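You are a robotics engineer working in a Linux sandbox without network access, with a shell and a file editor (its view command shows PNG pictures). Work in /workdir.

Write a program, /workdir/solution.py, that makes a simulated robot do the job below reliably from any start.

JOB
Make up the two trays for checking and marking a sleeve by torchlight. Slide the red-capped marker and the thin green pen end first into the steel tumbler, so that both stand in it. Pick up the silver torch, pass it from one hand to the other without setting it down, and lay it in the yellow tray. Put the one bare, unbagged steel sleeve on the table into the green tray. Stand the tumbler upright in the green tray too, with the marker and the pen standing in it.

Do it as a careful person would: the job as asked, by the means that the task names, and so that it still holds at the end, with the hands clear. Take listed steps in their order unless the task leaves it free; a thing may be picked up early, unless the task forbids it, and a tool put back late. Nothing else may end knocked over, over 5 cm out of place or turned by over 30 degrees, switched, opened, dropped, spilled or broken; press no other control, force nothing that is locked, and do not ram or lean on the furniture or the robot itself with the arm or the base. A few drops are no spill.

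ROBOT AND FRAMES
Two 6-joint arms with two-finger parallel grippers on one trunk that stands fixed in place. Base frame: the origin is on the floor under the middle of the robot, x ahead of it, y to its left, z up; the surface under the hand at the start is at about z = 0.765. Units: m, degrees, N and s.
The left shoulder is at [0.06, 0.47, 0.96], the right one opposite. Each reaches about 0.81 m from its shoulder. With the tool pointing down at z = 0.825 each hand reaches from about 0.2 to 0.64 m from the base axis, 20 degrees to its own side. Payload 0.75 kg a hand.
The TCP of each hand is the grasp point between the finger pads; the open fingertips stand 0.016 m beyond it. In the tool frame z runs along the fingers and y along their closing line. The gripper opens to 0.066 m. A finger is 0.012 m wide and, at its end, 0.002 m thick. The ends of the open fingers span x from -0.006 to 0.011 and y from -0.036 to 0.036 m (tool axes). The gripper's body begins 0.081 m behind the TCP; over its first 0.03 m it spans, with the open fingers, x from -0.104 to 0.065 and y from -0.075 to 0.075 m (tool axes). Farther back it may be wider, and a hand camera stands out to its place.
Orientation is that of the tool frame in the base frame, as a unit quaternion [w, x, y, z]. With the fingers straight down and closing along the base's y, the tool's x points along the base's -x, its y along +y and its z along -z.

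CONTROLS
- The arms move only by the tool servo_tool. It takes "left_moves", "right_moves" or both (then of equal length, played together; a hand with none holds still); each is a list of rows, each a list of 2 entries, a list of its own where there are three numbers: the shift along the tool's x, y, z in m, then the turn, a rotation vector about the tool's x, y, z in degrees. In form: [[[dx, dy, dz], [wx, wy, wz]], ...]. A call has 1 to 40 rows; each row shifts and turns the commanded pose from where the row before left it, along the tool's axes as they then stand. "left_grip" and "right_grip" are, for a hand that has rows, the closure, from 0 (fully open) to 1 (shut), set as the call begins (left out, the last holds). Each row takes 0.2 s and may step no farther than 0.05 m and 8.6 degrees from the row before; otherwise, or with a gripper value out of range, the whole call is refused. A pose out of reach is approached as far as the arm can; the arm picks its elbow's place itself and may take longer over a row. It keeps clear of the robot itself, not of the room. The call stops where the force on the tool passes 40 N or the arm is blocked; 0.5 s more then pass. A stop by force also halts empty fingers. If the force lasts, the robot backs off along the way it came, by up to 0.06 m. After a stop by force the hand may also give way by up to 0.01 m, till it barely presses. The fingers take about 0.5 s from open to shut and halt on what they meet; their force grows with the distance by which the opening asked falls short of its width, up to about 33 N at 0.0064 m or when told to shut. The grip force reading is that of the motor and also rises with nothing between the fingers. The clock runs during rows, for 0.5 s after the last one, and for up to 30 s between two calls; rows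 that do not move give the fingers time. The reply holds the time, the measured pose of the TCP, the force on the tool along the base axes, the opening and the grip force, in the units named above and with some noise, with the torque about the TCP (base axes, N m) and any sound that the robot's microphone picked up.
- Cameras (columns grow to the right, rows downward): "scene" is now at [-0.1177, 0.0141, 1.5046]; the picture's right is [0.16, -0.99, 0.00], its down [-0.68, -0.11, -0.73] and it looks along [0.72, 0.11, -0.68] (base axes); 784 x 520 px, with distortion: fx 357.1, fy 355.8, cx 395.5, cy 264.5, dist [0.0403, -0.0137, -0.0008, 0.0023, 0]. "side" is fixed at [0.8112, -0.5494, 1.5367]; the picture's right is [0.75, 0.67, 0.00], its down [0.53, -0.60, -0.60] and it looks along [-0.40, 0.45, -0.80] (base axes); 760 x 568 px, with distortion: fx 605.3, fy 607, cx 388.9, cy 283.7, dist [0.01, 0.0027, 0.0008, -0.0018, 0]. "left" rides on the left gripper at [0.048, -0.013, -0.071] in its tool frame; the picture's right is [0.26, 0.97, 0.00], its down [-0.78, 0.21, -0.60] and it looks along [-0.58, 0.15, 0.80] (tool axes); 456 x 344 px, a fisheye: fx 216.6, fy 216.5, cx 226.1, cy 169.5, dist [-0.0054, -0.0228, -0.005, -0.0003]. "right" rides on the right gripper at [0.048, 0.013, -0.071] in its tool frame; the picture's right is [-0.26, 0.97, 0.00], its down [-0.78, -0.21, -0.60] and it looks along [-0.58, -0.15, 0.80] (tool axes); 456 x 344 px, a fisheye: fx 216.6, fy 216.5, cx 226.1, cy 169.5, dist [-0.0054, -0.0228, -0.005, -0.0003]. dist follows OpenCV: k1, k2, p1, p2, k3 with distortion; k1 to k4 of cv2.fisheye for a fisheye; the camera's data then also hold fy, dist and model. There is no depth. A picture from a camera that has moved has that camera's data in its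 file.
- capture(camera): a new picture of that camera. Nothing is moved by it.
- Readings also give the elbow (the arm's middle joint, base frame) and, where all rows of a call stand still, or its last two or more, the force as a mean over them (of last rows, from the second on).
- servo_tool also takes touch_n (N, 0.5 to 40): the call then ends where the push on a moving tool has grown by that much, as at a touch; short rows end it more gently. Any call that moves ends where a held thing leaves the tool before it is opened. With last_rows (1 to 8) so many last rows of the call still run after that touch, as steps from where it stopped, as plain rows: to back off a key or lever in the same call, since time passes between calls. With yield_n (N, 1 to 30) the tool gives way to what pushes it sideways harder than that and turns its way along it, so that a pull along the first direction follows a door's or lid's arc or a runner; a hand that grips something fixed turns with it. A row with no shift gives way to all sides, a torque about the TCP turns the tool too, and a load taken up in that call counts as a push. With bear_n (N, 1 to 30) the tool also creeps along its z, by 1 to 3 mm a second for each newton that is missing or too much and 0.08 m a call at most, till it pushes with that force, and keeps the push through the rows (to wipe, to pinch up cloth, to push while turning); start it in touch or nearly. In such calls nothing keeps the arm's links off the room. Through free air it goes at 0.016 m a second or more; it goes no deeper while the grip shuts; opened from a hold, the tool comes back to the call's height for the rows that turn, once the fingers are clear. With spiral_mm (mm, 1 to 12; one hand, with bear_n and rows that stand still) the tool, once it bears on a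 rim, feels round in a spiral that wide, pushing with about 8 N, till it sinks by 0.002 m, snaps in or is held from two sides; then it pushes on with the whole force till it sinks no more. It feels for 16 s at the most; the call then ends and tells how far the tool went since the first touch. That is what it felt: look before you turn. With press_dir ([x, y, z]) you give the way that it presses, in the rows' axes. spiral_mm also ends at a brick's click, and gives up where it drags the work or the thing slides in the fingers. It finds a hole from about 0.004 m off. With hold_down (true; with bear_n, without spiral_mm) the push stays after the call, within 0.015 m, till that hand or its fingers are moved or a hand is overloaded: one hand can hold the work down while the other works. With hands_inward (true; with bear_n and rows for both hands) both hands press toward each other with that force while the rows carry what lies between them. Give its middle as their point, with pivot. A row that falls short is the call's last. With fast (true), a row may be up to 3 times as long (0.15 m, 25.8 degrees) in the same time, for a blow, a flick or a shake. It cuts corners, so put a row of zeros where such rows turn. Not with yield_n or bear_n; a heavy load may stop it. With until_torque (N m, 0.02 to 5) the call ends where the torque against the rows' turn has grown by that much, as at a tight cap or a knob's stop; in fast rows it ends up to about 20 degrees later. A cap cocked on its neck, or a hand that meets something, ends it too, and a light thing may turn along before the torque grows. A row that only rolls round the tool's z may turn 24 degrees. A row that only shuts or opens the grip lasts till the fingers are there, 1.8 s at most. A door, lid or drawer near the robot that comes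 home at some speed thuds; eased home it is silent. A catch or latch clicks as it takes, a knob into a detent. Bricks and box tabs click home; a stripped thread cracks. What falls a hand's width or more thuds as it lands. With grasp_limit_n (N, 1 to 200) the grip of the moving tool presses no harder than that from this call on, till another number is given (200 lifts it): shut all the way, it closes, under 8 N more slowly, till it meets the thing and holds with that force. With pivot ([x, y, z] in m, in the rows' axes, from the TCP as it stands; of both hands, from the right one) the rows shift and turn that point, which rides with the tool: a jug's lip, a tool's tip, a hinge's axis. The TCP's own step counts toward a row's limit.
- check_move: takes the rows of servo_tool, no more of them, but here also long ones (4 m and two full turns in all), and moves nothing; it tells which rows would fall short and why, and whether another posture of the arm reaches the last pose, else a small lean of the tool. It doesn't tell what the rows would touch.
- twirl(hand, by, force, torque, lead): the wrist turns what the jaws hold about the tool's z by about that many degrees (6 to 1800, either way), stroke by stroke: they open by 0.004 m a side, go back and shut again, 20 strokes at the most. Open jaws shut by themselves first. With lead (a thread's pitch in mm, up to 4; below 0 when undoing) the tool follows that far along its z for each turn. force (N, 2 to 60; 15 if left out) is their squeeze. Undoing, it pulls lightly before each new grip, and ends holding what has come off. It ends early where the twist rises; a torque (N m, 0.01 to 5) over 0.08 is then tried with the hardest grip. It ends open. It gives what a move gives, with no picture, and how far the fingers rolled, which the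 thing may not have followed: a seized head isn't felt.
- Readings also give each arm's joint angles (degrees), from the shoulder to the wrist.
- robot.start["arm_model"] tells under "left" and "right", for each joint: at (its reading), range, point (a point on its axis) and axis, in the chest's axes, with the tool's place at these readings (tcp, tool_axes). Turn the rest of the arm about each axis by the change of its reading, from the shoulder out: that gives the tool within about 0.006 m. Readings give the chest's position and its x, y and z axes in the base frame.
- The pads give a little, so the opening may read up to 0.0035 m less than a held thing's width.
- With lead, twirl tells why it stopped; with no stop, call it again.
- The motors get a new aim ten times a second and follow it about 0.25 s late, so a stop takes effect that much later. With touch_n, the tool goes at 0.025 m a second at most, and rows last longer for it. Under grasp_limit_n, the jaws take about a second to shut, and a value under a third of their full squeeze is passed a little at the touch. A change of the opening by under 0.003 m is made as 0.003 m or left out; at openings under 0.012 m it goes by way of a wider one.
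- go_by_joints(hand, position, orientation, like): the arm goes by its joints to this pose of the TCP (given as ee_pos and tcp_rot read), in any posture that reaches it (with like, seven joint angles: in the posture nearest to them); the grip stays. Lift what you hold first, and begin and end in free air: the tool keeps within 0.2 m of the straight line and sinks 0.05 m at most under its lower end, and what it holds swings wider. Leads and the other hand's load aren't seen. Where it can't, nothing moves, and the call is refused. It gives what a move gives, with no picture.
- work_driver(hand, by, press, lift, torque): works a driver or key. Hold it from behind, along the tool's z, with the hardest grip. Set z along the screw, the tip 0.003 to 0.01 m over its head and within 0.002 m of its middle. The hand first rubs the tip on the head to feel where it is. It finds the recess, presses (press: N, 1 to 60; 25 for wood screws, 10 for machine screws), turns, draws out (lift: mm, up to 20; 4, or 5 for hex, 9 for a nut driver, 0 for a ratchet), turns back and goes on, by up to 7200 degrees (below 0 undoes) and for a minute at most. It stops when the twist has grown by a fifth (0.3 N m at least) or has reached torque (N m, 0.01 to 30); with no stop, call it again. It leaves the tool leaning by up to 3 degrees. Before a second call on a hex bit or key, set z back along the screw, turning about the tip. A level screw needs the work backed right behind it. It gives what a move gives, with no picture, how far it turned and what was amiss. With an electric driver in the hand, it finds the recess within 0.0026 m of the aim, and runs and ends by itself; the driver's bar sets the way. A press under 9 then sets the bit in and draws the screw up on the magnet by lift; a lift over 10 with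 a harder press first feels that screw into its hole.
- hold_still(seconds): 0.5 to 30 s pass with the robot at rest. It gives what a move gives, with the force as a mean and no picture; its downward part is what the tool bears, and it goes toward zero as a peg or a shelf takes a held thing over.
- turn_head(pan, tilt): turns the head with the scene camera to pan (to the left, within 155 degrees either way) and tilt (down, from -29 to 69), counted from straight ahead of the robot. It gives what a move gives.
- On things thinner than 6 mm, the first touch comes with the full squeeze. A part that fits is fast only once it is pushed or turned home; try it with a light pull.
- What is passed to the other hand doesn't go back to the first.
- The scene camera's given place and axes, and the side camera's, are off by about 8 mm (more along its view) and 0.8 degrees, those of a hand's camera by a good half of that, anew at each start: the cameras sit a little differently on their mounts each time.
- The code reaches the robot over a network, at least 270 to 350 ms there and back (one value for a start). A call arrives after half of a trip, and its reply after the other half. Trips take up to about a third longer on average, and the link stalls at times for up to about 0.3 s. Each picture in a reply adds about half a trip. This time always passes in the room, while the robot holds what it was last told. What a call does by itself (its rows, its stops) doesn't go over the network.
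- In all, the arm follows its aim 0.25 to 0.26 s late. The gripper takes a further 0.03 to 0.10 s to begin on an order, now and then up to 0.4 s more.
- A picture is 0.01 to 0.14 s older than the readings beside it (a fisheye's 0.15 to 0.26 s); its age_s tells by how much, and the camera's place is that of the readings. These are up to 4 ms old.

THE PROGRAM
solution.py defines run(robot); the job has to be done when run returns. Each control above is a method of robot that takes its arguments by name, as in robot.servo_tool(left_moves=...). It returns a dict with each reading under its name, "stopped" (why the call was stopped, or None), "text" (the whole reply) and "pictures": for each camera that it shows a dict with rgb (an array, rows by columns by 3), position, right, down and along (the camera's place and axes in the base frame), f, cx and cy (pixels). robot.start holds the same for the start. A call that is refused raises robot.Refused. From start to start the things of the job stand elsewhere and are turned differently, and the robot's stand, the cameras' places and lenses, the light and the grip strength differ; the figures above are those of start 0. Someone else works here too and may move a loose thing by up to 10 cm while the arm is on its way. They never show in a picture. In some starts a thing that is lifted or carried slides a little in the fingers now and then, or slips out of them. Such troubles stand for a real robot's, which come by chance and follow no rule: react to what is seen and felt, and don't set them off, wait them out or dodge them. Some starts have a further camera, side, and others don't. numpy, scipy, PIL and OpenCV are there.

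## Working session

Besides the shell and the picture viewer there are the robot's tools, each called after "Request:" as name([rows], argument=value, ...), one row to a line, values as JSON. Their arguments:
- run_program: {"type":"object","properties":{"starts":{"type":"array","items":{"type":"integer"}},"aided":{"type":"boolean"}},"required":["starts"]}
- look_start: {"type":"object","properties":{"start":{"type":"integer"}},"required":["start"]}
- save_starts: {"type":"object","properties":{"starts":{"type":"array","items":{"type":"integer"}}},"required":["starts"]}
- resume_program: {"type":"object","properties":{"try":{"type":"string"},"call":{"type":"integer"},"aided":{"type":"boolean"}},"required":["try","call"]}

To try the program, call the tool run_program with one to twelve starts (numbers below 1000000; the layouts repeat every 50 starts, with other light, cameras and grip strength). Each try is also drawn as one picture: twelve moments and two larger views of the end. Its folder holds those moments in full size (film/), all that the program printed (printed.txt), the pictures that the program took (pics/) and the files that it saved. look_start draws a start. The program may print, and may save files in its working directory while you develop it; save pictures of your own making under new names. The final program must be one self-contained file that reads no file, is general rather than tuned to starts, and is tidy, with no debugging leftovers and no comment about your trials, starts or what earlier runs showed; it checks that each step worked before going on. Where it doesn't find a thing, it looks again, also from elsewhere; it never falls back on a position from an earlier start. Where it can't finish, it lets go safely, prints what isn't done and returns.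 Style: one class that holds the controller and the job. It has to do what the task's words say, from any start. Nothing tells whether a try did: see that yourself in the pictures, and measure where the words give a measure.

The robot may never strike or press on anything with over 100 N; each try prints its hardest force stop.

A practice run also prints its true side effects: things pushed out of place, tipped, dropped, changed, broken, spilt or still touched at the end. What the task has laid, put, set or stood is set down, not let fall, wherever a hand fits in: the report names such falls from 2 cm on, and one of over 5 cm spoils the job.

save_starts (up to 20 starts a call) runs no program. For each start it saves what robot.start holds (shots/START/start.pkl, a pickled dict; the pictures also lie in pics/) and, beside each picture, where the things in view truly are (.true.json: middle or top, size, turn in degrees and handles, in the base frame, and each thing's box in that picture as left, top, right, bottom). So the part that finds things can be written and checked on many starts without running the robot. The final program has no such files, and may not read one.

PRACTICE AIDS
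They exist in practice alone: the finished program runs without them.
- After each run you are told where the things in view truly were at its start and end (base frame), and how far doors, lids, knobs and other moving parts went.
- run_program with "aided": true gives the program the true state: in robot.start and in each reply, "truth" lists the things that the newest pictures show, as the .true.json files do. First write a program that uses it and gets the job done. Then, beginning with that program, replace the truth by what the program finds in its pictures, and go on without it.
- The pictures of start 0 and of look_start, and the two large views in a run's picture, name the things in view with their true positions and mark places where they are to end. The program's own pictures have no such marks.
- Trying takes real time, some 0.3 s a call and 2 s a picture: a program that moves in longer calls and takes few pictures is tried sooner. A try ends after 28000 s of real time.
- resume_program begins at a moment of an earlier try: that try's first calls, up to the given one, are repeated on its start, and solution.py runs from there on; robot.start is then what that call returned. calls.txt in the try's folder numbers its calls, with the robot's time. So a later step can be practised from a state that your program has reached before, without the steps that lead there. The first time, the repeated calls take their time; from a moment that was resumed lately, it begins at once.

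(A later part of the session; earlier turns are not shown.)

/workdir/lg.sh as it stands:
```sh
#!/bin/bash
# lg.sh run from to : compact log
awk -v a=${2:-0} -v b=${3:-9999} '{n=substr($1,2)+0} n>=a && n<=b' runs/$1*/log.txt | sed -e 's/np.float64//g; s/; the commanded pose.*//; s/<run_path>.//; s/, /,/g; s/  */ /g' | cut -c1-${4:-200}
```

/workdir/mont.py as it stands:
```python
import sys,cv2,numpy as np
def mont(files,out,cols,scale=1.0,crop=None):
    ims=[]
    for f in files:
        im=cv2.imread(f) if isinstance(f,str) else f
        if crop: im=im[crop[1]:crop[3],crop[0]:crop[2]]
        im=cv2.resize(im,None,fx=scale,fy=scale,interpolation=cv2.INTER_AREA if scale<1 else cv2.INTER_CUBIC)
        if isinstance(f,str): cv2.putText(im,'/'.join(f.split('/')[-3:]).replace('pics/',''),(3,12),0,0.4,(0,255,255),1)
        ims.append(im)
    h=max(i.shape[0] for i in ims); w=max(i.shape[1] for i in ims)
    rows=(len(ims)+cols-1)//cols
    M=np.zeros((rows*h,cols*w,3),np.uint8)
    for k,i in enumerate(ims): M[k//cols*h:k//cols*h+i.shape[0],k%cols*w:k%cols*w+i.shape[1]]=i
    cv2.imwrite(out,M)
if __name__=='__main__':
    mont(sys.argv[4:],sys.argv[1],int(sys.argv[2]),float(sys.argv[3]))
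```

```bash
cd /workdir && cat src/a_base.py src/d_arms.py
```

```text
"""Make up the two trays: pens into the tumbler, torch into the yellow tray,
sleeve and tumbler into the green tray.

The head camera finds the things, the hand cameras measure them from close by,
and one Kalman filter keeps their places together with the errors of the head
and of both hands. Every grasp is chosen from many by reach and clearance.
"""
import contextlib
import itertools
from types import SimpleNamespace as Record

import cv2
import numpy as np
from scipy.linalg import block_diag
from scipy.spatial import cKDTree
from scipy.spatial.transform import Rotation

TABLE = 0.765
UP = np.array([0.0, 0.0, 1.0])
DEG = np.pi / 180
HANDS = ("left", "right")


# ---------------------------------------------------------------- geometry

def unit(v):
    return v / (np.linalg.norm(v, axis=-1, keepdims=True) + 1e-12)


def vec(x, y, z):
    """Vectors from three parts that are broadcast against each other."""
    return np.stack(np.broadcast_arrays(x, y, z), -1).astype(float)


def turn(rotvec):
    """Rotation matrices of rotation vectors."""
    rotvec = np.asarray(rotvec, float)
    return Rotation.from_rotvec(rotvec.reshape(-1, 3)).as_matrix().reshape(rotvec.shape + (3,))


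def turn_of(axes):
    """Rotation vectors of rotation matrices."""
    return Rotation.from_matrix(axes).as_rotvec()


def about_x(angle):
    return turn(vec(angle, 0, 0))


def about_y(angle):
    return turn(vec(0, angle, 0))


def about_z(angle):
    return turn(vec(0, 0, angle))


def pose(point, axes):
    """Homogeneous 4 x 4 poses."""
    point, axes = np.asarray(point, float), np.asarray(axes, float)
    out = np.zeros(np.broadcast_shapes(point.shape[:-1], axes.shape[:-2]) + (4, 4))
    out[..., :3, :3], out[..., :3, 3], out[..., 3, 3] = axes, point, 1
    return out


def inverse(poses):
    back = np.swapaxes(poses[..., :3, :3], -1, -2)
    return pose(-(back @ poses[..., :3, 3:])[..., 0], back)


def carry(poses, points):
    """Points (n, 3), given in the frame of each pose, in the outer frame."""
    return points @ np.swapaxes(poses[..., :3, :3], -1, -2) + poses[..., None, :3, 3]


def shifted(poses, by):
    return pose(poses[..., :3, 3] + by, poses[..., :3, :3])


def twisted(at, twists):
    """Poses after twists: each a shift and a turn about the pose's origin, in the base axes."""
    return pose(at[..., :3, 3] + twists[..., :3], turn(twists[..., 3:]) @ at[..., :3, :3])


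def alike(a, b, apart, angle):
    """Whether two poses differ by less than that distance and that angle."""
    return np.linalg.norm((a - b)[:3, 3]) < apart and np.linalg.norm(turn_of(a[:3, :3].T @ b[:3, :3])) < angle


def grid(*ranges):
    """All combinations of the values, one array for each range."""
    return [part.ravel() for part in np.meshgrid(*ranges, indexing="ij")]




# -------------------------------------------------------------------- arms
# Joints count as on the right arm. Costs are pure numbers: 0 is easy, 1 a little awkward.

AWKWARD, IMPOSSIBLE = 13.0, 30.0
SHOULDER = {"left": np.array([0.06, 0.47, 0.96]), "right": np.array([0.06, -0.47, 0.96])}
UPPER_ARM, ELBOW_OFFSET, FOREARM, TOOL = 0.3059, np.arctan2(0.06, 0.3), 0.3, 0.1997
LOWEST, HIGHEST = DEG * np.array([[-120, -95, 39, -170, 10, -170], [120, 69, 152, 170, 123, 170]])
LEEWAY = DEG * np.array([10, 8, 25, 25, 25, 25])
DOWN = np.diag([-1.0, 1.0, -1.0])
# Weight and friction leave each joint this far beyond its command, after it rose or fell.
LAG_RISING, LAG_FALLING = DEG * np.array([[-0.13, 0.35, -0.05, -0.15, -0.15, -0.2], [0.13, 2.3, 0.7, 0.18, 0.3, 0.2]])

WIDEST, PAD_X, TIP_Z = 0.066, 0.003, 0.016
# Sections of a finger: z, x from and to, y from and to beyond half the opening.
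FINGER = np.array([(-0.081, -0.027, 0.031, 0.006, 0.030), (-0.052, -0.026, 0.031, 0.006, 0.030),
                   (-0.040, -0.021, 0.020, 0.005, 0.027), (-0.014, -0.0115, 0.0145, 0.003, 0.015),
                   (TIP_Z, -0.002, 0.009, 0.0, 0.003)])
FINGER_CORNERS = np.array([(np.interp(z, *FINGER[:, [0, x]].T), np.interp(z, *FINGER[:, [0, y]].T), z)
                           for z in TIP_Z - np.array([0, 6, 13, 21, 30, 39, 48, 56, 68, 82, 97]) / 1000
                           for x in (1, 2) for y in (3, 4)])
# The rail, the camera and the motor of a hand, each from one corner to the other, and points on them and the wrist.
HAND_BOXES = np.array([[(-0.022, -0.075, -0.113), (0.022, 0.075, -0.081)],
                       [(0.030, -0.024, -0.110), (0.067, 0.024, -0.067)],
                       [(-0.104, -0.023, -0.135), (-0.022, 0.023, -0.087)]])
HAND_BODY = np.vstack([vec(*grid(*map(np.linspace, low, high, counts)))
                       for (low, high), counts in zip(HAND_BOXES, ((2, 7, 2), (2, 3, 2), (4, 2, 2)))]
                      + [0.04 * circle(6) + z * UP for z in (-0.15, -0.2, -0.24)])


def other(hand):
    return HANDS[1 - HANDS.index(hand)]


def forward(hand, angles):
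    """The tool's poses at these joint angles."""
    swing, lift, bend, roll, pitch, spin = np.moveaxis(angles, -1, 0)
    upper_arm, forearm = about_z(swing) @ about_y(lift + ELBOW_OFFSET), about_z(swing) @ about_y(lift + bend)
    axes = forearm @ about_z(roll) @ about_y(pitch) @ about_z(spin)
    return pose(SHOULDER[hand] + UPPER_ARM * upper_arm[..., 2] + FOREARM * forearm[..., 2] + TOOL * axes[..., 2], axes)


def joints(hand, poses):
    """Joint angles for poses of the tool, with the elbow up; out of reach, those of a stretched arm."""
    x, y, z = np.moveaxis(poses[..., :3, 3] - TOOL * poses[..., :3, 2] - SHOULDER[hand], -1, 0)
    span = np.clip(np.sqrt(x * x + y * y + z * z), 0.05, UPPER_ARM + FOREARM - 1e-4)
    swing, slope = np.arctan2(y, x), np.arctan2(np.hypot(x, y), z)
    lift = slope - np.arccos((UPPER_ARM ** 2 + span ** 2 - FOREARM ** 2) / (2 * UPPER_ARM * span)) - ELBOW_OFFSET
    fall = slope + np.arccos((FOREARM ** 2 + span ** 2 - UPPER_ARM ** 2) / (2 * FOREARM * span))
    wrist = about_y(-fall) @ about_z(-swing) @ poses[..., :3, :3]
    return np.stack([swing, lift, fall - lift, np.arctan2(wrist[..., 1, 2], wrist[..., 0, 2]),
                     np.arccos(np.clip(wrist[..., 2, 2], -1, 1)), np.arctan2(wrist[..., 2, 1], -wrist[..., 2, 0])], -1)


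def sway(hand, angles):
    """The tool's twist for a unit turn of each joint, one column a joint."""
    at, near = forward(hand, angles), forward(hand, angles + 1e-5 * np.eye(6))
    return np.hstack([(near - at)[:, :3, 3], turn_of(near[:, :3, :3] @ at[:3, :3].T)]).T / 1e-5


def joint_cost(angles):
    """The cost of being near the ends of the joints' ranges."""
    margin = np.minimum(angles - LOWEST, HIGHEST - angles) / LEEWAY
    return (2 * np.clip(1 - margin, 0, 3) ** 2 + 8 * np.clip(1 - 4 * margin, 0, 1) + IMPOSSIBLE * (margin < 0)).sum(-1)


def pinch_cost(room, margin):
    """The cost of passing with less room than the margin."""
    return 4 * np.clip(1 - room / margin, 0, 2) ** 2 + IMPOSSIBLE * (room < -0.003)


def finger_points(side, gap):
    return (FINGER_CORNERS + np.multiply.outer(gap, (0, 0.5, 0))[..., None, :]) * (1, side, 1)


def hand_points(gap):
    """Points on the hand, in the tool's frame, for each opening."""
    body = np.broadcast_to(HAND_BODY, np.shape(gap) + HAND_BODY.shape)
    return np.concatenate([finger_points(-1, gap), finger_points(1, gap), body], -2)


def body_distance(points):
    """About how far points, in the tool's frame, are from the body of the hand."""
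    points = points[..., None, :]
    return np.maximum(HAND_BOXES[:, 0] - points, points - HAND_BOXES[:, 1]).max(-1).min(-1)


def fingers_distance(points, gap):
    """About how far points, in the tool's frame, are from the fingers and what is between them."""
    x, y, z = np.moveaxis(points, -1, 0)
    x_from, x_to, _, y_to = (np.interp(z, FINGER[:, 0], column) for column in FINGER.T[1:])
    return np.max([x_from - x, x - x_to, abs(y) - gap / 2 - y_to, z - TIP_Z], 0)


def backed(poses, by):
    """Poses of the tool drawn back along its fingers."""
    return shifted(poses, -by * poses[..., :3, 2])


def between(values, places, marks=None):
    """Rows interpolated at these places; the given rows stand at marks, or evenly from 0 to 1."""
    marks = np.linspace(0, 1, len(values)) if marks is None else marks
    return np.stack([np.interp(places, marks, column) for column in values.T], -1)


def row_steps(poses):
    """The shifts and the turns (degrees) from each pose to the next, in its own axes."""
    steps = inverse(poses[:-1]) @ poses[1:]
    return steps[:, :3, 3], turn_of(steps[:, :3, :3]) / DEG


def cheapest(costs, dear_costs, batch=150, most=3000):
    """The index and total of the best option. dear_costs(indices) is asked only where it may matter."""
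    order, best, total = np.argsort(costs)[:most], None, IMPOSSIBLE
    for first in range(0, len(order), batch):
        some = order[first:first + batch]
        some = some[costs[some] < total]
        if not len(some):
            break
        totals = costs[some] + dear_costs(some)
        if totals.min() < total:
            best, total = some[totals.argmin()], totals.min()
    return best, total


# ------------------------------------------------------------------ grasps
# A grasp is a pose of the tool in the thing's frame, with the opening before it and a cost.

# Standard deviations of a held thing's twist in the tool's axes: as it settles, and after a slip.
ROD_PLAY = [(0.005, 0.001, 0.003, 0.015, 0.08, 0.015), (0.02, 0.001, 0.01, 0.015, 0.24, 0.015)]
SWING_PLAY = (0.006, 0.006, 0.006, 0.08, 0.2, 0.08)
WALL_PLAY = [(0.004, 0.001, 0.004, 0.04, 0.04, 0.04), (0.01, 0.002, 0.01, 0.06, 0.08, 0.06)]
# Where the torch would pass, in the tool's frame, if it swung down about the pads.
TORCH_SWING = np.vstack([radius * circle(16)[:8, [0, 2, 1]] + (0, aside, 0)
                         for radius in (0.06, 0.085, 0.11) for aside in (-0.02, 0.02)])


def grasp_set(point, axes, depth, gap, cost, widths, play=ROD_PLAY):
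    """Grasps that have the point on the pads' middle line, that deep behind the fingertips.
    widths: the least and the most that the fingers read when they hold the thing and nothing else."""
    poses = pose(point, axes) @ pose(vec(-PAD_X, 0, depth - TIP_Z), np.eye(3))
    return Record(poses=poses, gap=gap + 0 * cost, cost=cost, widths=widths, play=play)


def along_axis(place, facing, tilt, roll):
    """Tool axes and points for grasps across a lying thing, at a place on its axis."""
    axes = about_z(roll) @ about_y(-np.pi / 2) @ about_z(np.pi * (facing < 0)) @ about_y(tilt) @ DOWN
    return vec(0, 0, place), axes


def pen_grasps(name, upper_end, widths, tilts=(0, 10, 18, 26), insets=(0.024,)):
    """Near one end, best the one that is to stand up, with the fingertips at the table
    and the hand leaning away from the other end."""
    end, tilt, spare, inset = grid((-1, 1), DEG * np.array(tilts), (0.012, 0.018, 0.026), insets)
    radius, length = SHAPES[name].rest[2, 3], SHAPES[name].walls[-1, 0]
    depth = (min(radius + 0.001, 0.008) - 0.0055 * abs(np.sin(tilt))) / np.cos(tilt)
    cost = 0.4 * abs(tilt - 18 * DEG) / (10 * DEG) + 30 * (0.026 - spare) + 0.4 * (end != upper_end)
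    return grasp_set(*along_axis(end * (length - inset), end, tilt, 0), depth, 2 * radius + spare, cost, widths)


def torch_grasps(places, rolls, gaps):
    """Across the shaft, best near the neck, where the torch is in balance."""
    place, facing, tilt, roll, gap = grid(places, (-1, 1), DEG * np.array([-38, -27, -14, 0, 14, 27, 38]),
                                          DEG * np.array(rolls), gaps)
    depth = (0.015 - 0.0055 * abs(np.sin(tilt))) / np.cos(tilt)
    cost = 3 * tilt ** 2 + 2 * (abs(roll) - abs(roll).min()) + 200 * (place.max() - place)
    return grasp_set(*along_axis(place, facing, tilt, roll), depth, gap, cost, (0.019, 0.034))


def wall_grasps(radius, height, depth, taper, gap, widths):
    """One finger inside and one outside the wall, whose top is at that radius and height."""
    around, facing, tilt = grid(np.arange(24) * 15 * DEG, (-1, 1), DEG * 10.5 * np.arange(-5, 6))
    frame = pose(0 * UP, about_z(around)) @ pose((0, radius, height), about_x(-taper))
    axes = about_z(np.pi * (facing < 0)) @ about_y(tilt) @ DOWN
    cost = 5 * tilt ** 2 + 6 * (abs(tilt) > 45 * DEG)
    grasps = grasp_set(vec(0, 0, -0.3 * depth * np.cos(tilt)), axes, 0.7 * depth, gap, cost, widths, WALL_PLAY)
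    grasps.poses = frame @ grasps.poses
    return grasps


def righting_grasps():
    """Across the narrow part of a tipped tumbler. To stand it up, the hand has to lean towards its mouth."""
    facing, tilt, roll = grid((-1, 1), DEG * np.array([-40, -25, 0, 20, 30, 40]), DEG * np.arange(-2, 3) * 14)
    return grasp_set(*along_axis(0.028, facing, facing * tilt, roll), 0.012, WIDEST, abs(roll), (0.048, 0.063))


GRASPS = {"marker": pen_grasps("marker", 1, (0.011, 0.024)), "pen": pen_grasps("pen", -1, (0.003, 0.016)),
          "torch": torch_grasps([0.014], (-10, 0, 10), (0.040, 0.052)),
          "sleeve": wall_grasps(0.027, 0.035, 0.024, 0.0, 0.034, (0.002, 0.022)),
          "tumbler": wall_grasps(0.0345, TUMBLER_HEIGHT, 0.030, 6 * DEG, 0.026, (0.0012, 0.010))}
# A pen that is only moved on the table may be held anywhere along it.
SHIFTING = {**GRASPS, **{name: pen_grasps(name, 1, GRASPS[name].widths, (-18, 0, 18), np.linspace(0.024, 0.112, 5))
                         for name in PENS}}
TAKE_OVER, RIGHTING = torch_grasps((-0.016, -0.023), (-130, -112, 112, 130), [0.042]), righting_grasps()


def in_tumbler(name, foot, towards, lean, end):
    """Poses of a pen in the tumbler's frame: its lower end at foot, leaning towards that
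    bearing, with its own z up (end 1) or down (end -1)."""
    axes = about_z(towards) @ about_y(lean)
    flip = np.where(np.reshape(end, (-1, 1, 1)) > 0, about_z(np.pi), about_y(np.pi))
    return pose(foot + TUMBLER_FLOOR * UP + SHAPES[name].walls[-1, 0] * axes[..., 2], axes @ flip)


def stances(name):
    """The ways in which a pen may stand in the tumbler."""
    radius = SHAPES[name].rest[2, 3]
    feet = (0.024 - radius) * np.vstack([0 * UP, circle(6) / 2, circle(12)])
    tops = (0.035 - radius) * np.vstack([0 * UP, circle(6) / 3, circle(14) * 2 / 3, circle(28)])
    foot, top, end = grid(np.arange(len(feet)), np.arange(len(tops)), (-1, 1))
    x, y, _ = (tops[top] - feet[foot]).T
    lean = np.arctan2(np.hypot(x, y), TUMBLER_HEIGHT - TUMBLER_FLOOR)
    return in_tumbler(name, feet[foot], np.arctan2(y, x), lean, end)


STANCES, PEN_AXIS = {name: stances(name) for name in PENS}, axial(-0.068, 0.068, 12)
```

```bash
cd /workdir && ls runs/040_start234/film runs/040_start234/pics | head -80 && python3 mont.py v/a.png 2 1.0 runs/040_start234/o100_scene.jpg runs/040_start234/o125_scene.jpg runs/040_start234/o107_left.jpg runs/040_start234/o114_left.jpg
```

```text
runs/040_start234/film:
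00_0s.png
01_35s.png
02_71s.png
03_87s.png
04_116s.png
05_145s.png
06_201s.png
07_256s.png
08_303s.png
09_349s.png
10_456s.png
11_468s.png

runs/040_start234/pics:
000_left.json
000_left.png
000_right.json
000_right.png
000_scene.json
000_scene.png
000_side.json
000_side.png
005_scene.json
005_scene.png
006_scene.json
006_scene.png
009_right.json
009_right.png
011_right.json
011_right.png
020_right.json
020_right.png
023_right.json
023_right.png
026_right.json
026_right.png
029_right.json
029_right.png
040_scene.json
040_scene.png
041_scene.json
041_scene.png
044_right.json
044_right.png
046_right.json
046_right.png
055_right.json
055_right.png
057_right.json
057_right.png
060_right.json
060_right.png
063_right.json
063_right.png
073_scene.json
073_scene.png
075_left.json
075_left.png
078_scene.json
078_scene.png
080_left.json
080_left.png
082_left.json
082_left.png
089_left.json
089_left.png
092_left.json
092_left.png
096_left.json
096_left.png
098_right.json
098_right.png
109_right.json
109_right.png
111_right.json
111_right.png
114_right.json
114_right.png
124_scene.json
```

View /workdir/v/a.png

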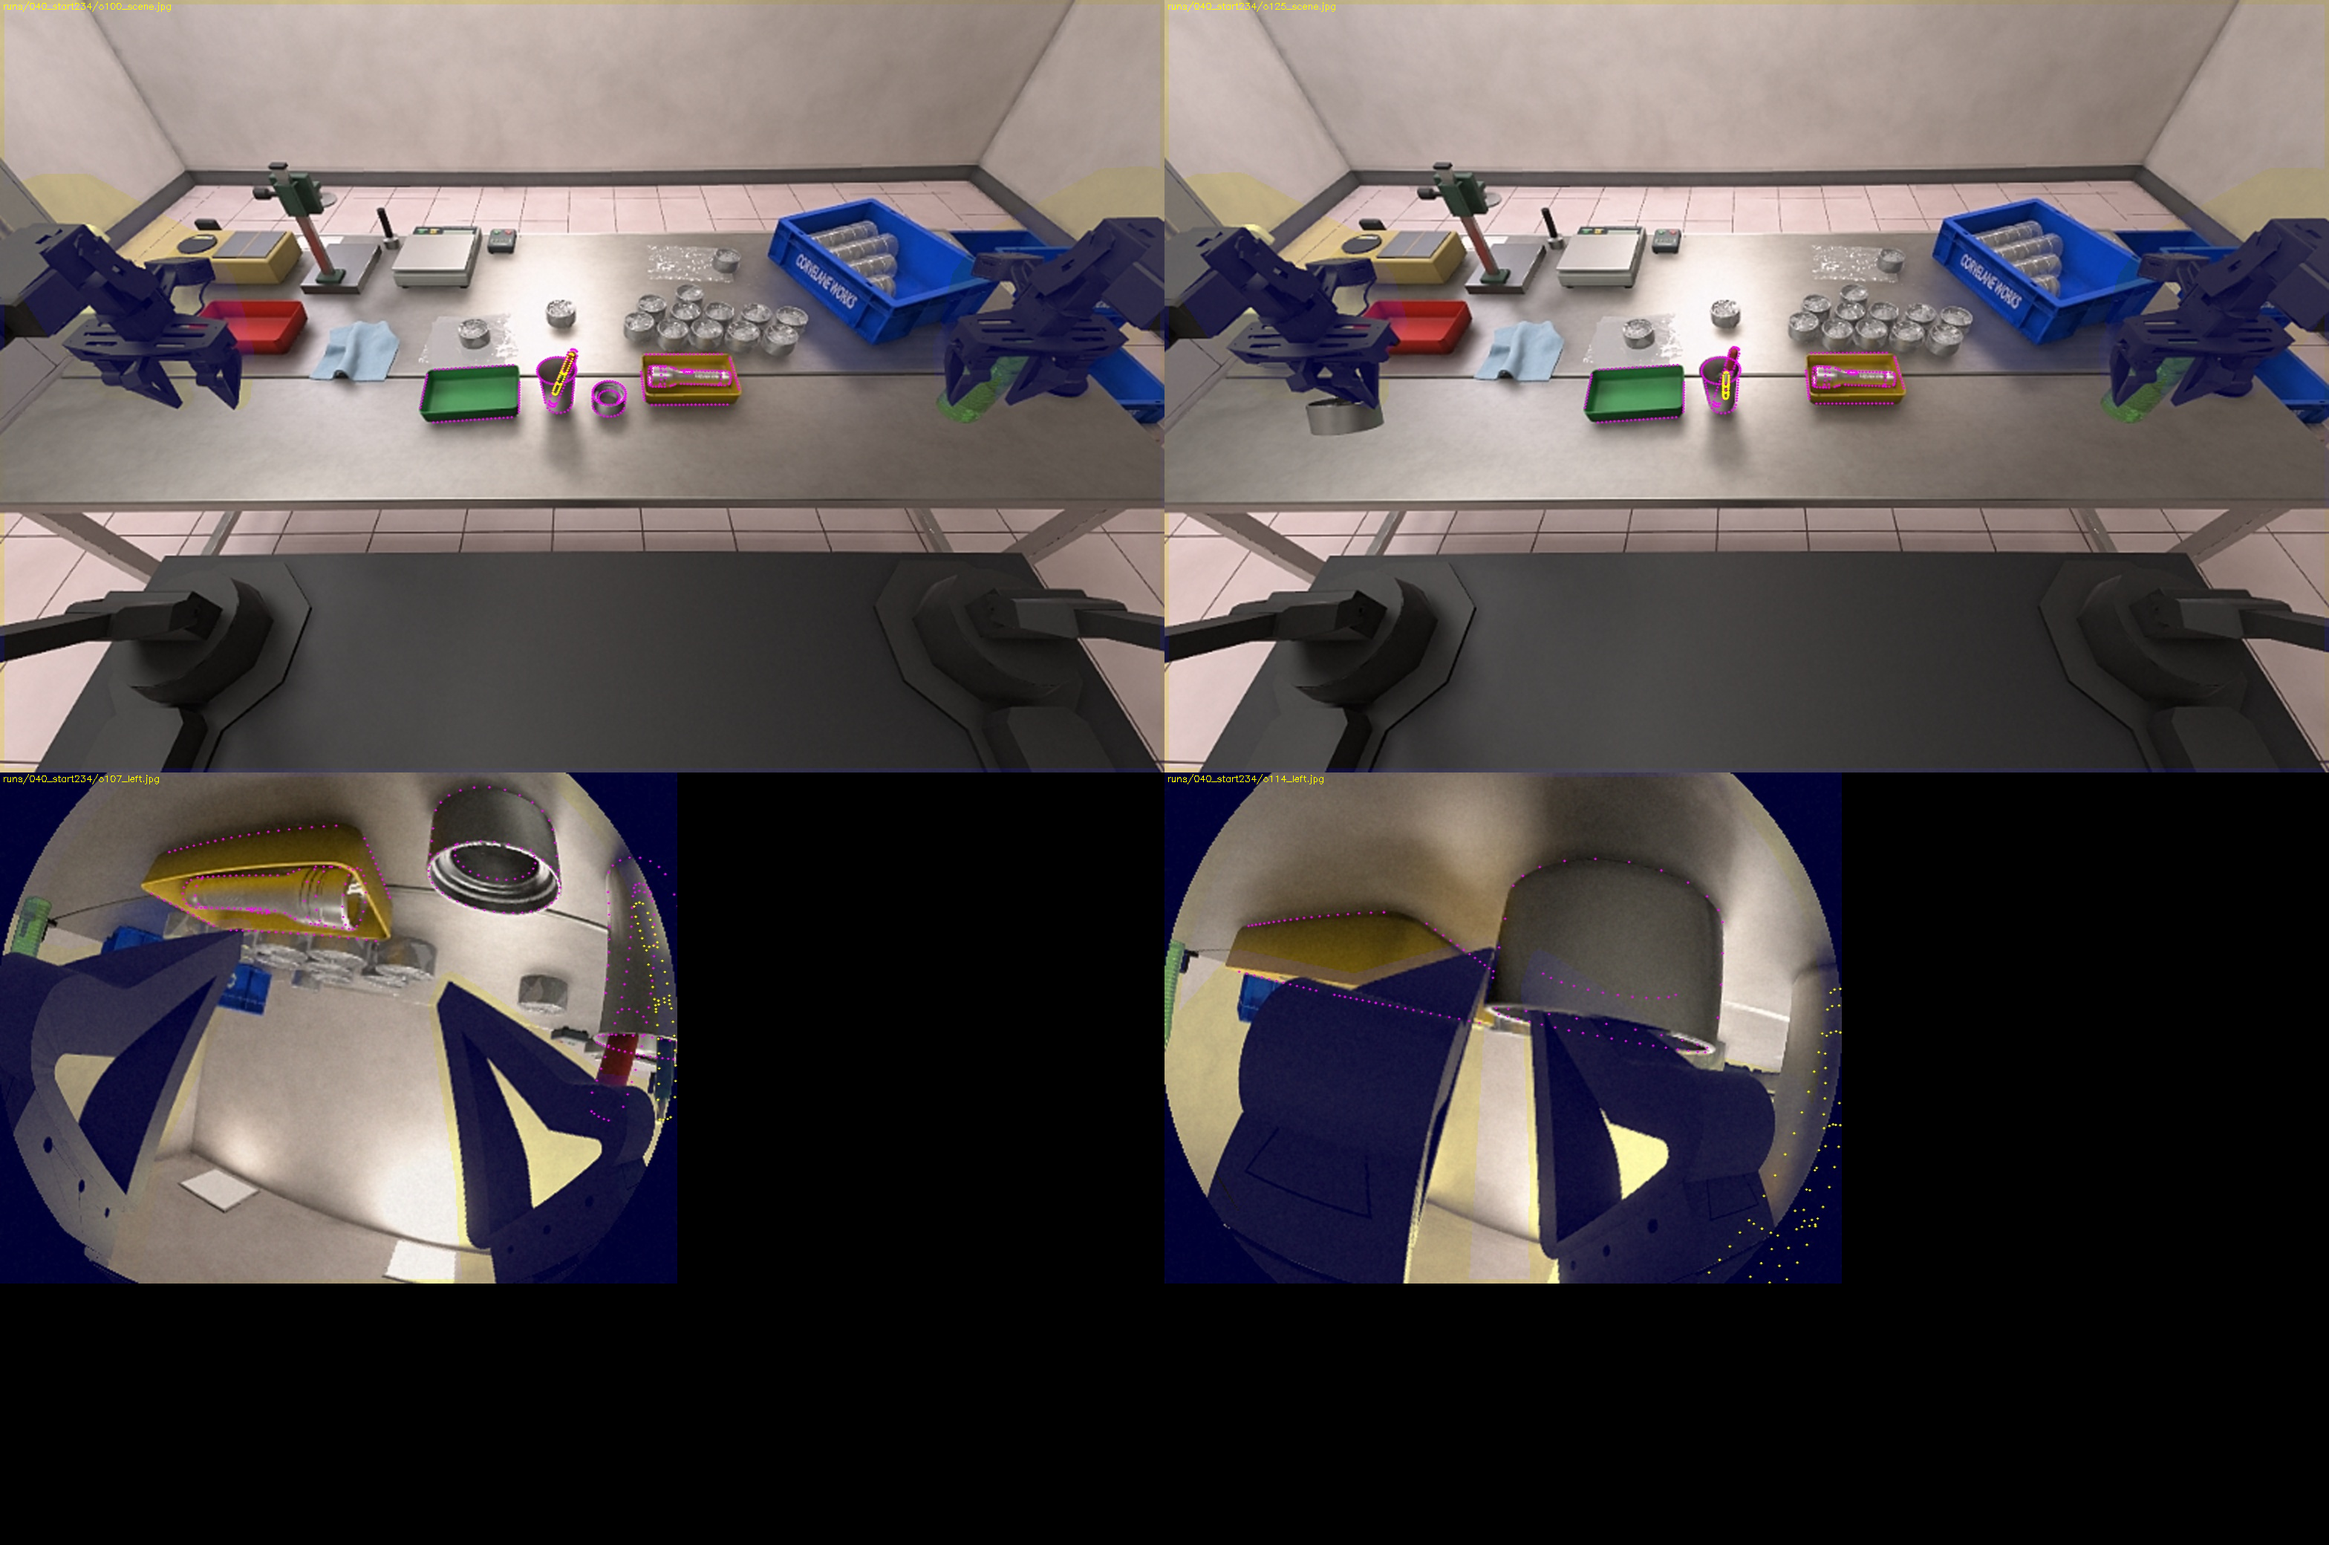

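View /workdir/runs/040_start234/film/08_303s.png

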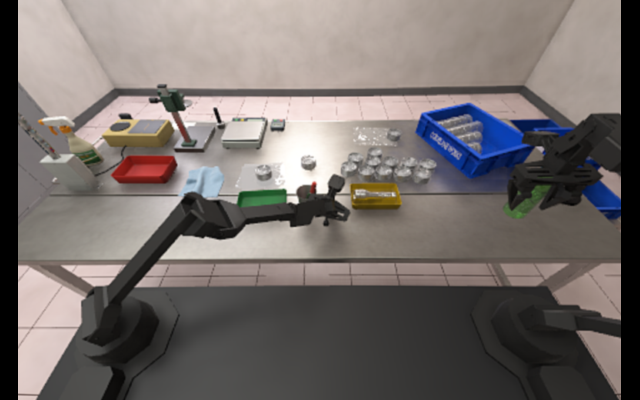

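```bash
cd /workdir && ./lg.sh 040_start230 33 48 200 | grep -v " ok \| MISS "; echo; ./lg.sh 040_start236 30 45 200 | grep -v " ok \| MISS "; grep -c "force on the tool passed" runs/03[1346]*/printed.txt runs/040*/printed.txt | grep -v ":0"
```

```text
[33] travel right [0.311,-0.196,0.928] err [-0.2,0.5,-4.3] [0.2,0.8,-0.0] q [46.0,3.0,114.0,5.0,55.0,148.0] F [-6.3,-8.3,0.0] w 0.0657 0.0
[34] LOOK right ('pen',) d [2.1,1.9,2.0] e [2.0,0.5,-1.5]
[34] plan_pick right pen tumbler (2.67,'gap',0.036,'z',[0.05,0.17,-0.98],'x',[0.27,0.95,0.17])
[35] travel right [0.357,-0.184,0.844] err [-0.6,0.3,-0.4] [-0.1,0.1,-0.1] q [42.0,18.0,111.0,6.0,44.0,143.0] F [-9.7,-8.8,2.7] w 0.0657 0.0
[36] LOOK right ('pen',) d [3.5,0.7,1.4] e [2.0,0.3,-1.8]
[36] plan_pick right pen tumbler (3.22,'gap',0.036,'z',[0.05,0.17,-0.98],'x',[0.28,0.95,0.17])
[37] grip right 0.036 -> 0.0356 0.0 F [-8.4,-6.8,2.0]
[38] travel right [0.316,-0.224,0.849] err [-1.5,-1.3,3.7] [-0.0,-0.0,0.3] q [42.0,8.0,124.0,6.0,41.0,141.0] F [9.7,10.5,-3.5] w 0.0356 0.1
[39] slide right [0.318,-0.218,0.815] err [-1.9,-0.7,-2.2] [-0.6,0.5,-0.0] q [43.0,15.0,124.0,7.0,35.0,141.0] F [-3.7,-5.1,5.9] w 0.0356 0.0
[40] slide right [0.32,-0.212,0.777] err [1.3,0.4,3.7] [0.2,-0.3,0.6] q [43.0,20.0,124.0,9.0,29.0,139.0] F [-8.1,-11.8,16.0] w 0.0362 0.9
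[41] pressed right [0.32,-0.213,0.78] err [1.5,1.1,0.7] [0.2,-0.5,1.2] q [43.0,20.0,124.0,9.0,29.0,138.0] F [-7.8,-7.4,8.8] w 0.0362 1.2
[42] RECOVER the right hand was stopped in row 1 (right hand): the force on the tool passed its limit at 40 N (the readings are from after the stop)
[43] grip right 0.045 -> 0.0452 0.1 F [-1.6,-1.8,-0.6]
[44] slide right [0.317,-0.219,0.83] err [-1.0,-1.6,-2.0] [-0.4,0.4,0.2] q [42.0,12.0,124.0,7.0,37.0,139.0] F [-0.8,-0.4,-10.2] w 0.0452 0.0
[45] travel right [0.28,-0.47,1.06] err [-2.4,0.6,3.1] [-0.4,-0.9,0.0] q [2.0,-27.0,116.0,-3.0,92.0,1.0] F [1.8,1.1,-8.4] w 0.0452 0.2
[46] grip right 0.066 -> 0.0661 0.2 F [-2.7,-0.4,-2.5]
[47] LOOK scene ('pen','tumbler') d [-3.8,6.7,-5.6] e [0.6,-0.5,-0.4]
[47] plan_pick left pen tumbler (14.44,'gap',0.036,'z',[-0.12,-0.42,-0.9],'x',[-0.25,-0.86,0.44])
[47] plan_pick right pen tumbler (5.61,'gap',0.036,'z',[-0.09,-0.3,-0.95],'x',[-0.27,-0.91,0.31])
[47] plan_pick right pen tumbler (5.61,'gap',0.036,'z',[-0.09,-0.3,-0.95],'x',[-0.27,-0.91,0.31])
[48] travel right [0.361,-0.105,0.923] err [-1.1,-0.7,-5.3] [0.3,1.1,-0.1] q [54.0,39.0,60.0,-7.0,99.0,-21.0] F [-13.6,-20.1,-3.5] w 0.0661 0.1

[30] LOOK scene ('marker','tumbler') d [-10.4,3.2,3.6] e [-0.4,-0.5,-0.5]
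[30] ===== pen 212 28 90.0
[31] LOOK scene ('pen','tumbler') d [-11.7,3.9,3.4] e [-0.5,-0.6,-0.6]
[31] plan_pick left pen tumbler None
[31] plan_pick right pen tumbler (2.5,'gap',0.036,'z',[-0.1,0.29,-0.95],'x',[-0.31,0.9,0.31])
[31] plan_pick right pen tumbler (2.5,'gap',0.036,'z',[-0.1,0.29,-0.95],'x',[-0.31,0.9,0.31])
[32] travel right [0.377,-0.297,0.923] err [0.6,1.1,-3.4] [-0.1,0.7,-0.0] q [19.0,7.0,111.0,20.0,65.0,83.0] F [-11.3,-5.2,-0.1] w 0.0659 0.0
[33] LOOK right ('pen',) d [1.4,-1.0,0.3] e [0.8,-1.3,0.9]
[33] plan_pick right pen tumbler (1.92,'gap',0.036,'z',[-0.11,0.29,-0.95],'x',[-0.33,0.89,0.31])
[34] travel right [0.37,-0.312,0.842] err [-1.0,0.6,-0.1] [0.1,-0.0,0.2] q [7.0,20.0,118.0,43.0,61.0,50.0] F [3.0,1.5,5.7] w 0.0659 0.1
[35] LOOK right ('pen',) d [1.6,-2.4,-0.4] e [0.2,-1.8,0.2]
[35] plan_pick right pen tumbler (1.91,'gap',0.036,'z',[-0.11,0.29,-0.95],'x',[-0.33,0.89,0.31])
[36] slide right [0.368,-0.302,0.813] err [0.1,-1.2,-0.0] [0.1,0.1,-0.1] q [19.0,18.0,120.0,25.0,47.0,71.0] F [-2.3,-1.7,3.2] w 0.0359 0.0
[37] slide right [0.364,-0.291,0.777] err [2.0,-1.1,4.5] [-0.0,-0.4,-0.2] q [21.0,23.0,121.0,28.0,41.0,69.0] F [2.3,-5.2,19.6] w 0.0371 3.0
[38] pressed right [0.364,-0.292,0.78] err [1.2,-0.4,1.6] [0.1,-0.4,-0.2] q [21.0,23.0,121.0,28.0,41.0,69.0] F [-3.5,-4.0,10.5] w 0.0364 0.7
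[39] RECOVER the right hand was stopped in row 1 (right hand): the force on the tool passed its limit at 40 N (the readings are from after the stop)
[40] grip right 0.031 -> 0.0313 0.1 F [-2.0,0.5,0.3]
[41] slide right [0.369,-0.307,0.829] err [-1.3,-0.1,-1.2] [-0.1,0.3,-0.1] q [18.0,16.0,120.0,24.0,49.0,72.0] F [-1.9,0.6,-9.6] w 0.0313 0.1
[42] travel right [0.28,-0.47,1.06] err [-1.9,0.2,3.1] [-0.3,-0.8,-0.3] q [1.0,-27.0,115.0,-1.0,92.0,3.0] F [2.0,1.7,-7.9] w 0.0313 0.0
[43] grip right 0.066 -> 0.066 0.0 F [-2.0,-0.2,-3.0]
[44] LOOK scene ('pen','tumbler') d [-12.3,3.7,3.1] e [-0.5,-0.6,-0.4]
[44] plan_pick left pen tumbler None
[44] plan_pick right pen tumbler (5.06,'gap',0.036,'z',[-0.11,0.29,-0.95],'x',[-0.33,0.89,0.31])
[44] plan_pick right pen tumbler (5.06,'gap',0.036,'z',[-0.11,0.29,-0.95],'x',[-0.33,0.89,0.31])
[45] travel right [0.378,-0.297,0.923] err [-0.9,-0.4,-6.2] [-0.1,1.1,0.2] q [19.0,8.0,110.0,20.0,66.0,81.0] F [-11.3,-5.3,-0.1] w 0.066 0.0
runs/034_start186/printed.txt:1
runs/040_start230/printed.txt:1
runs/040_start234/printed.txt:3
runs/040_start236/printed.txt:1
```

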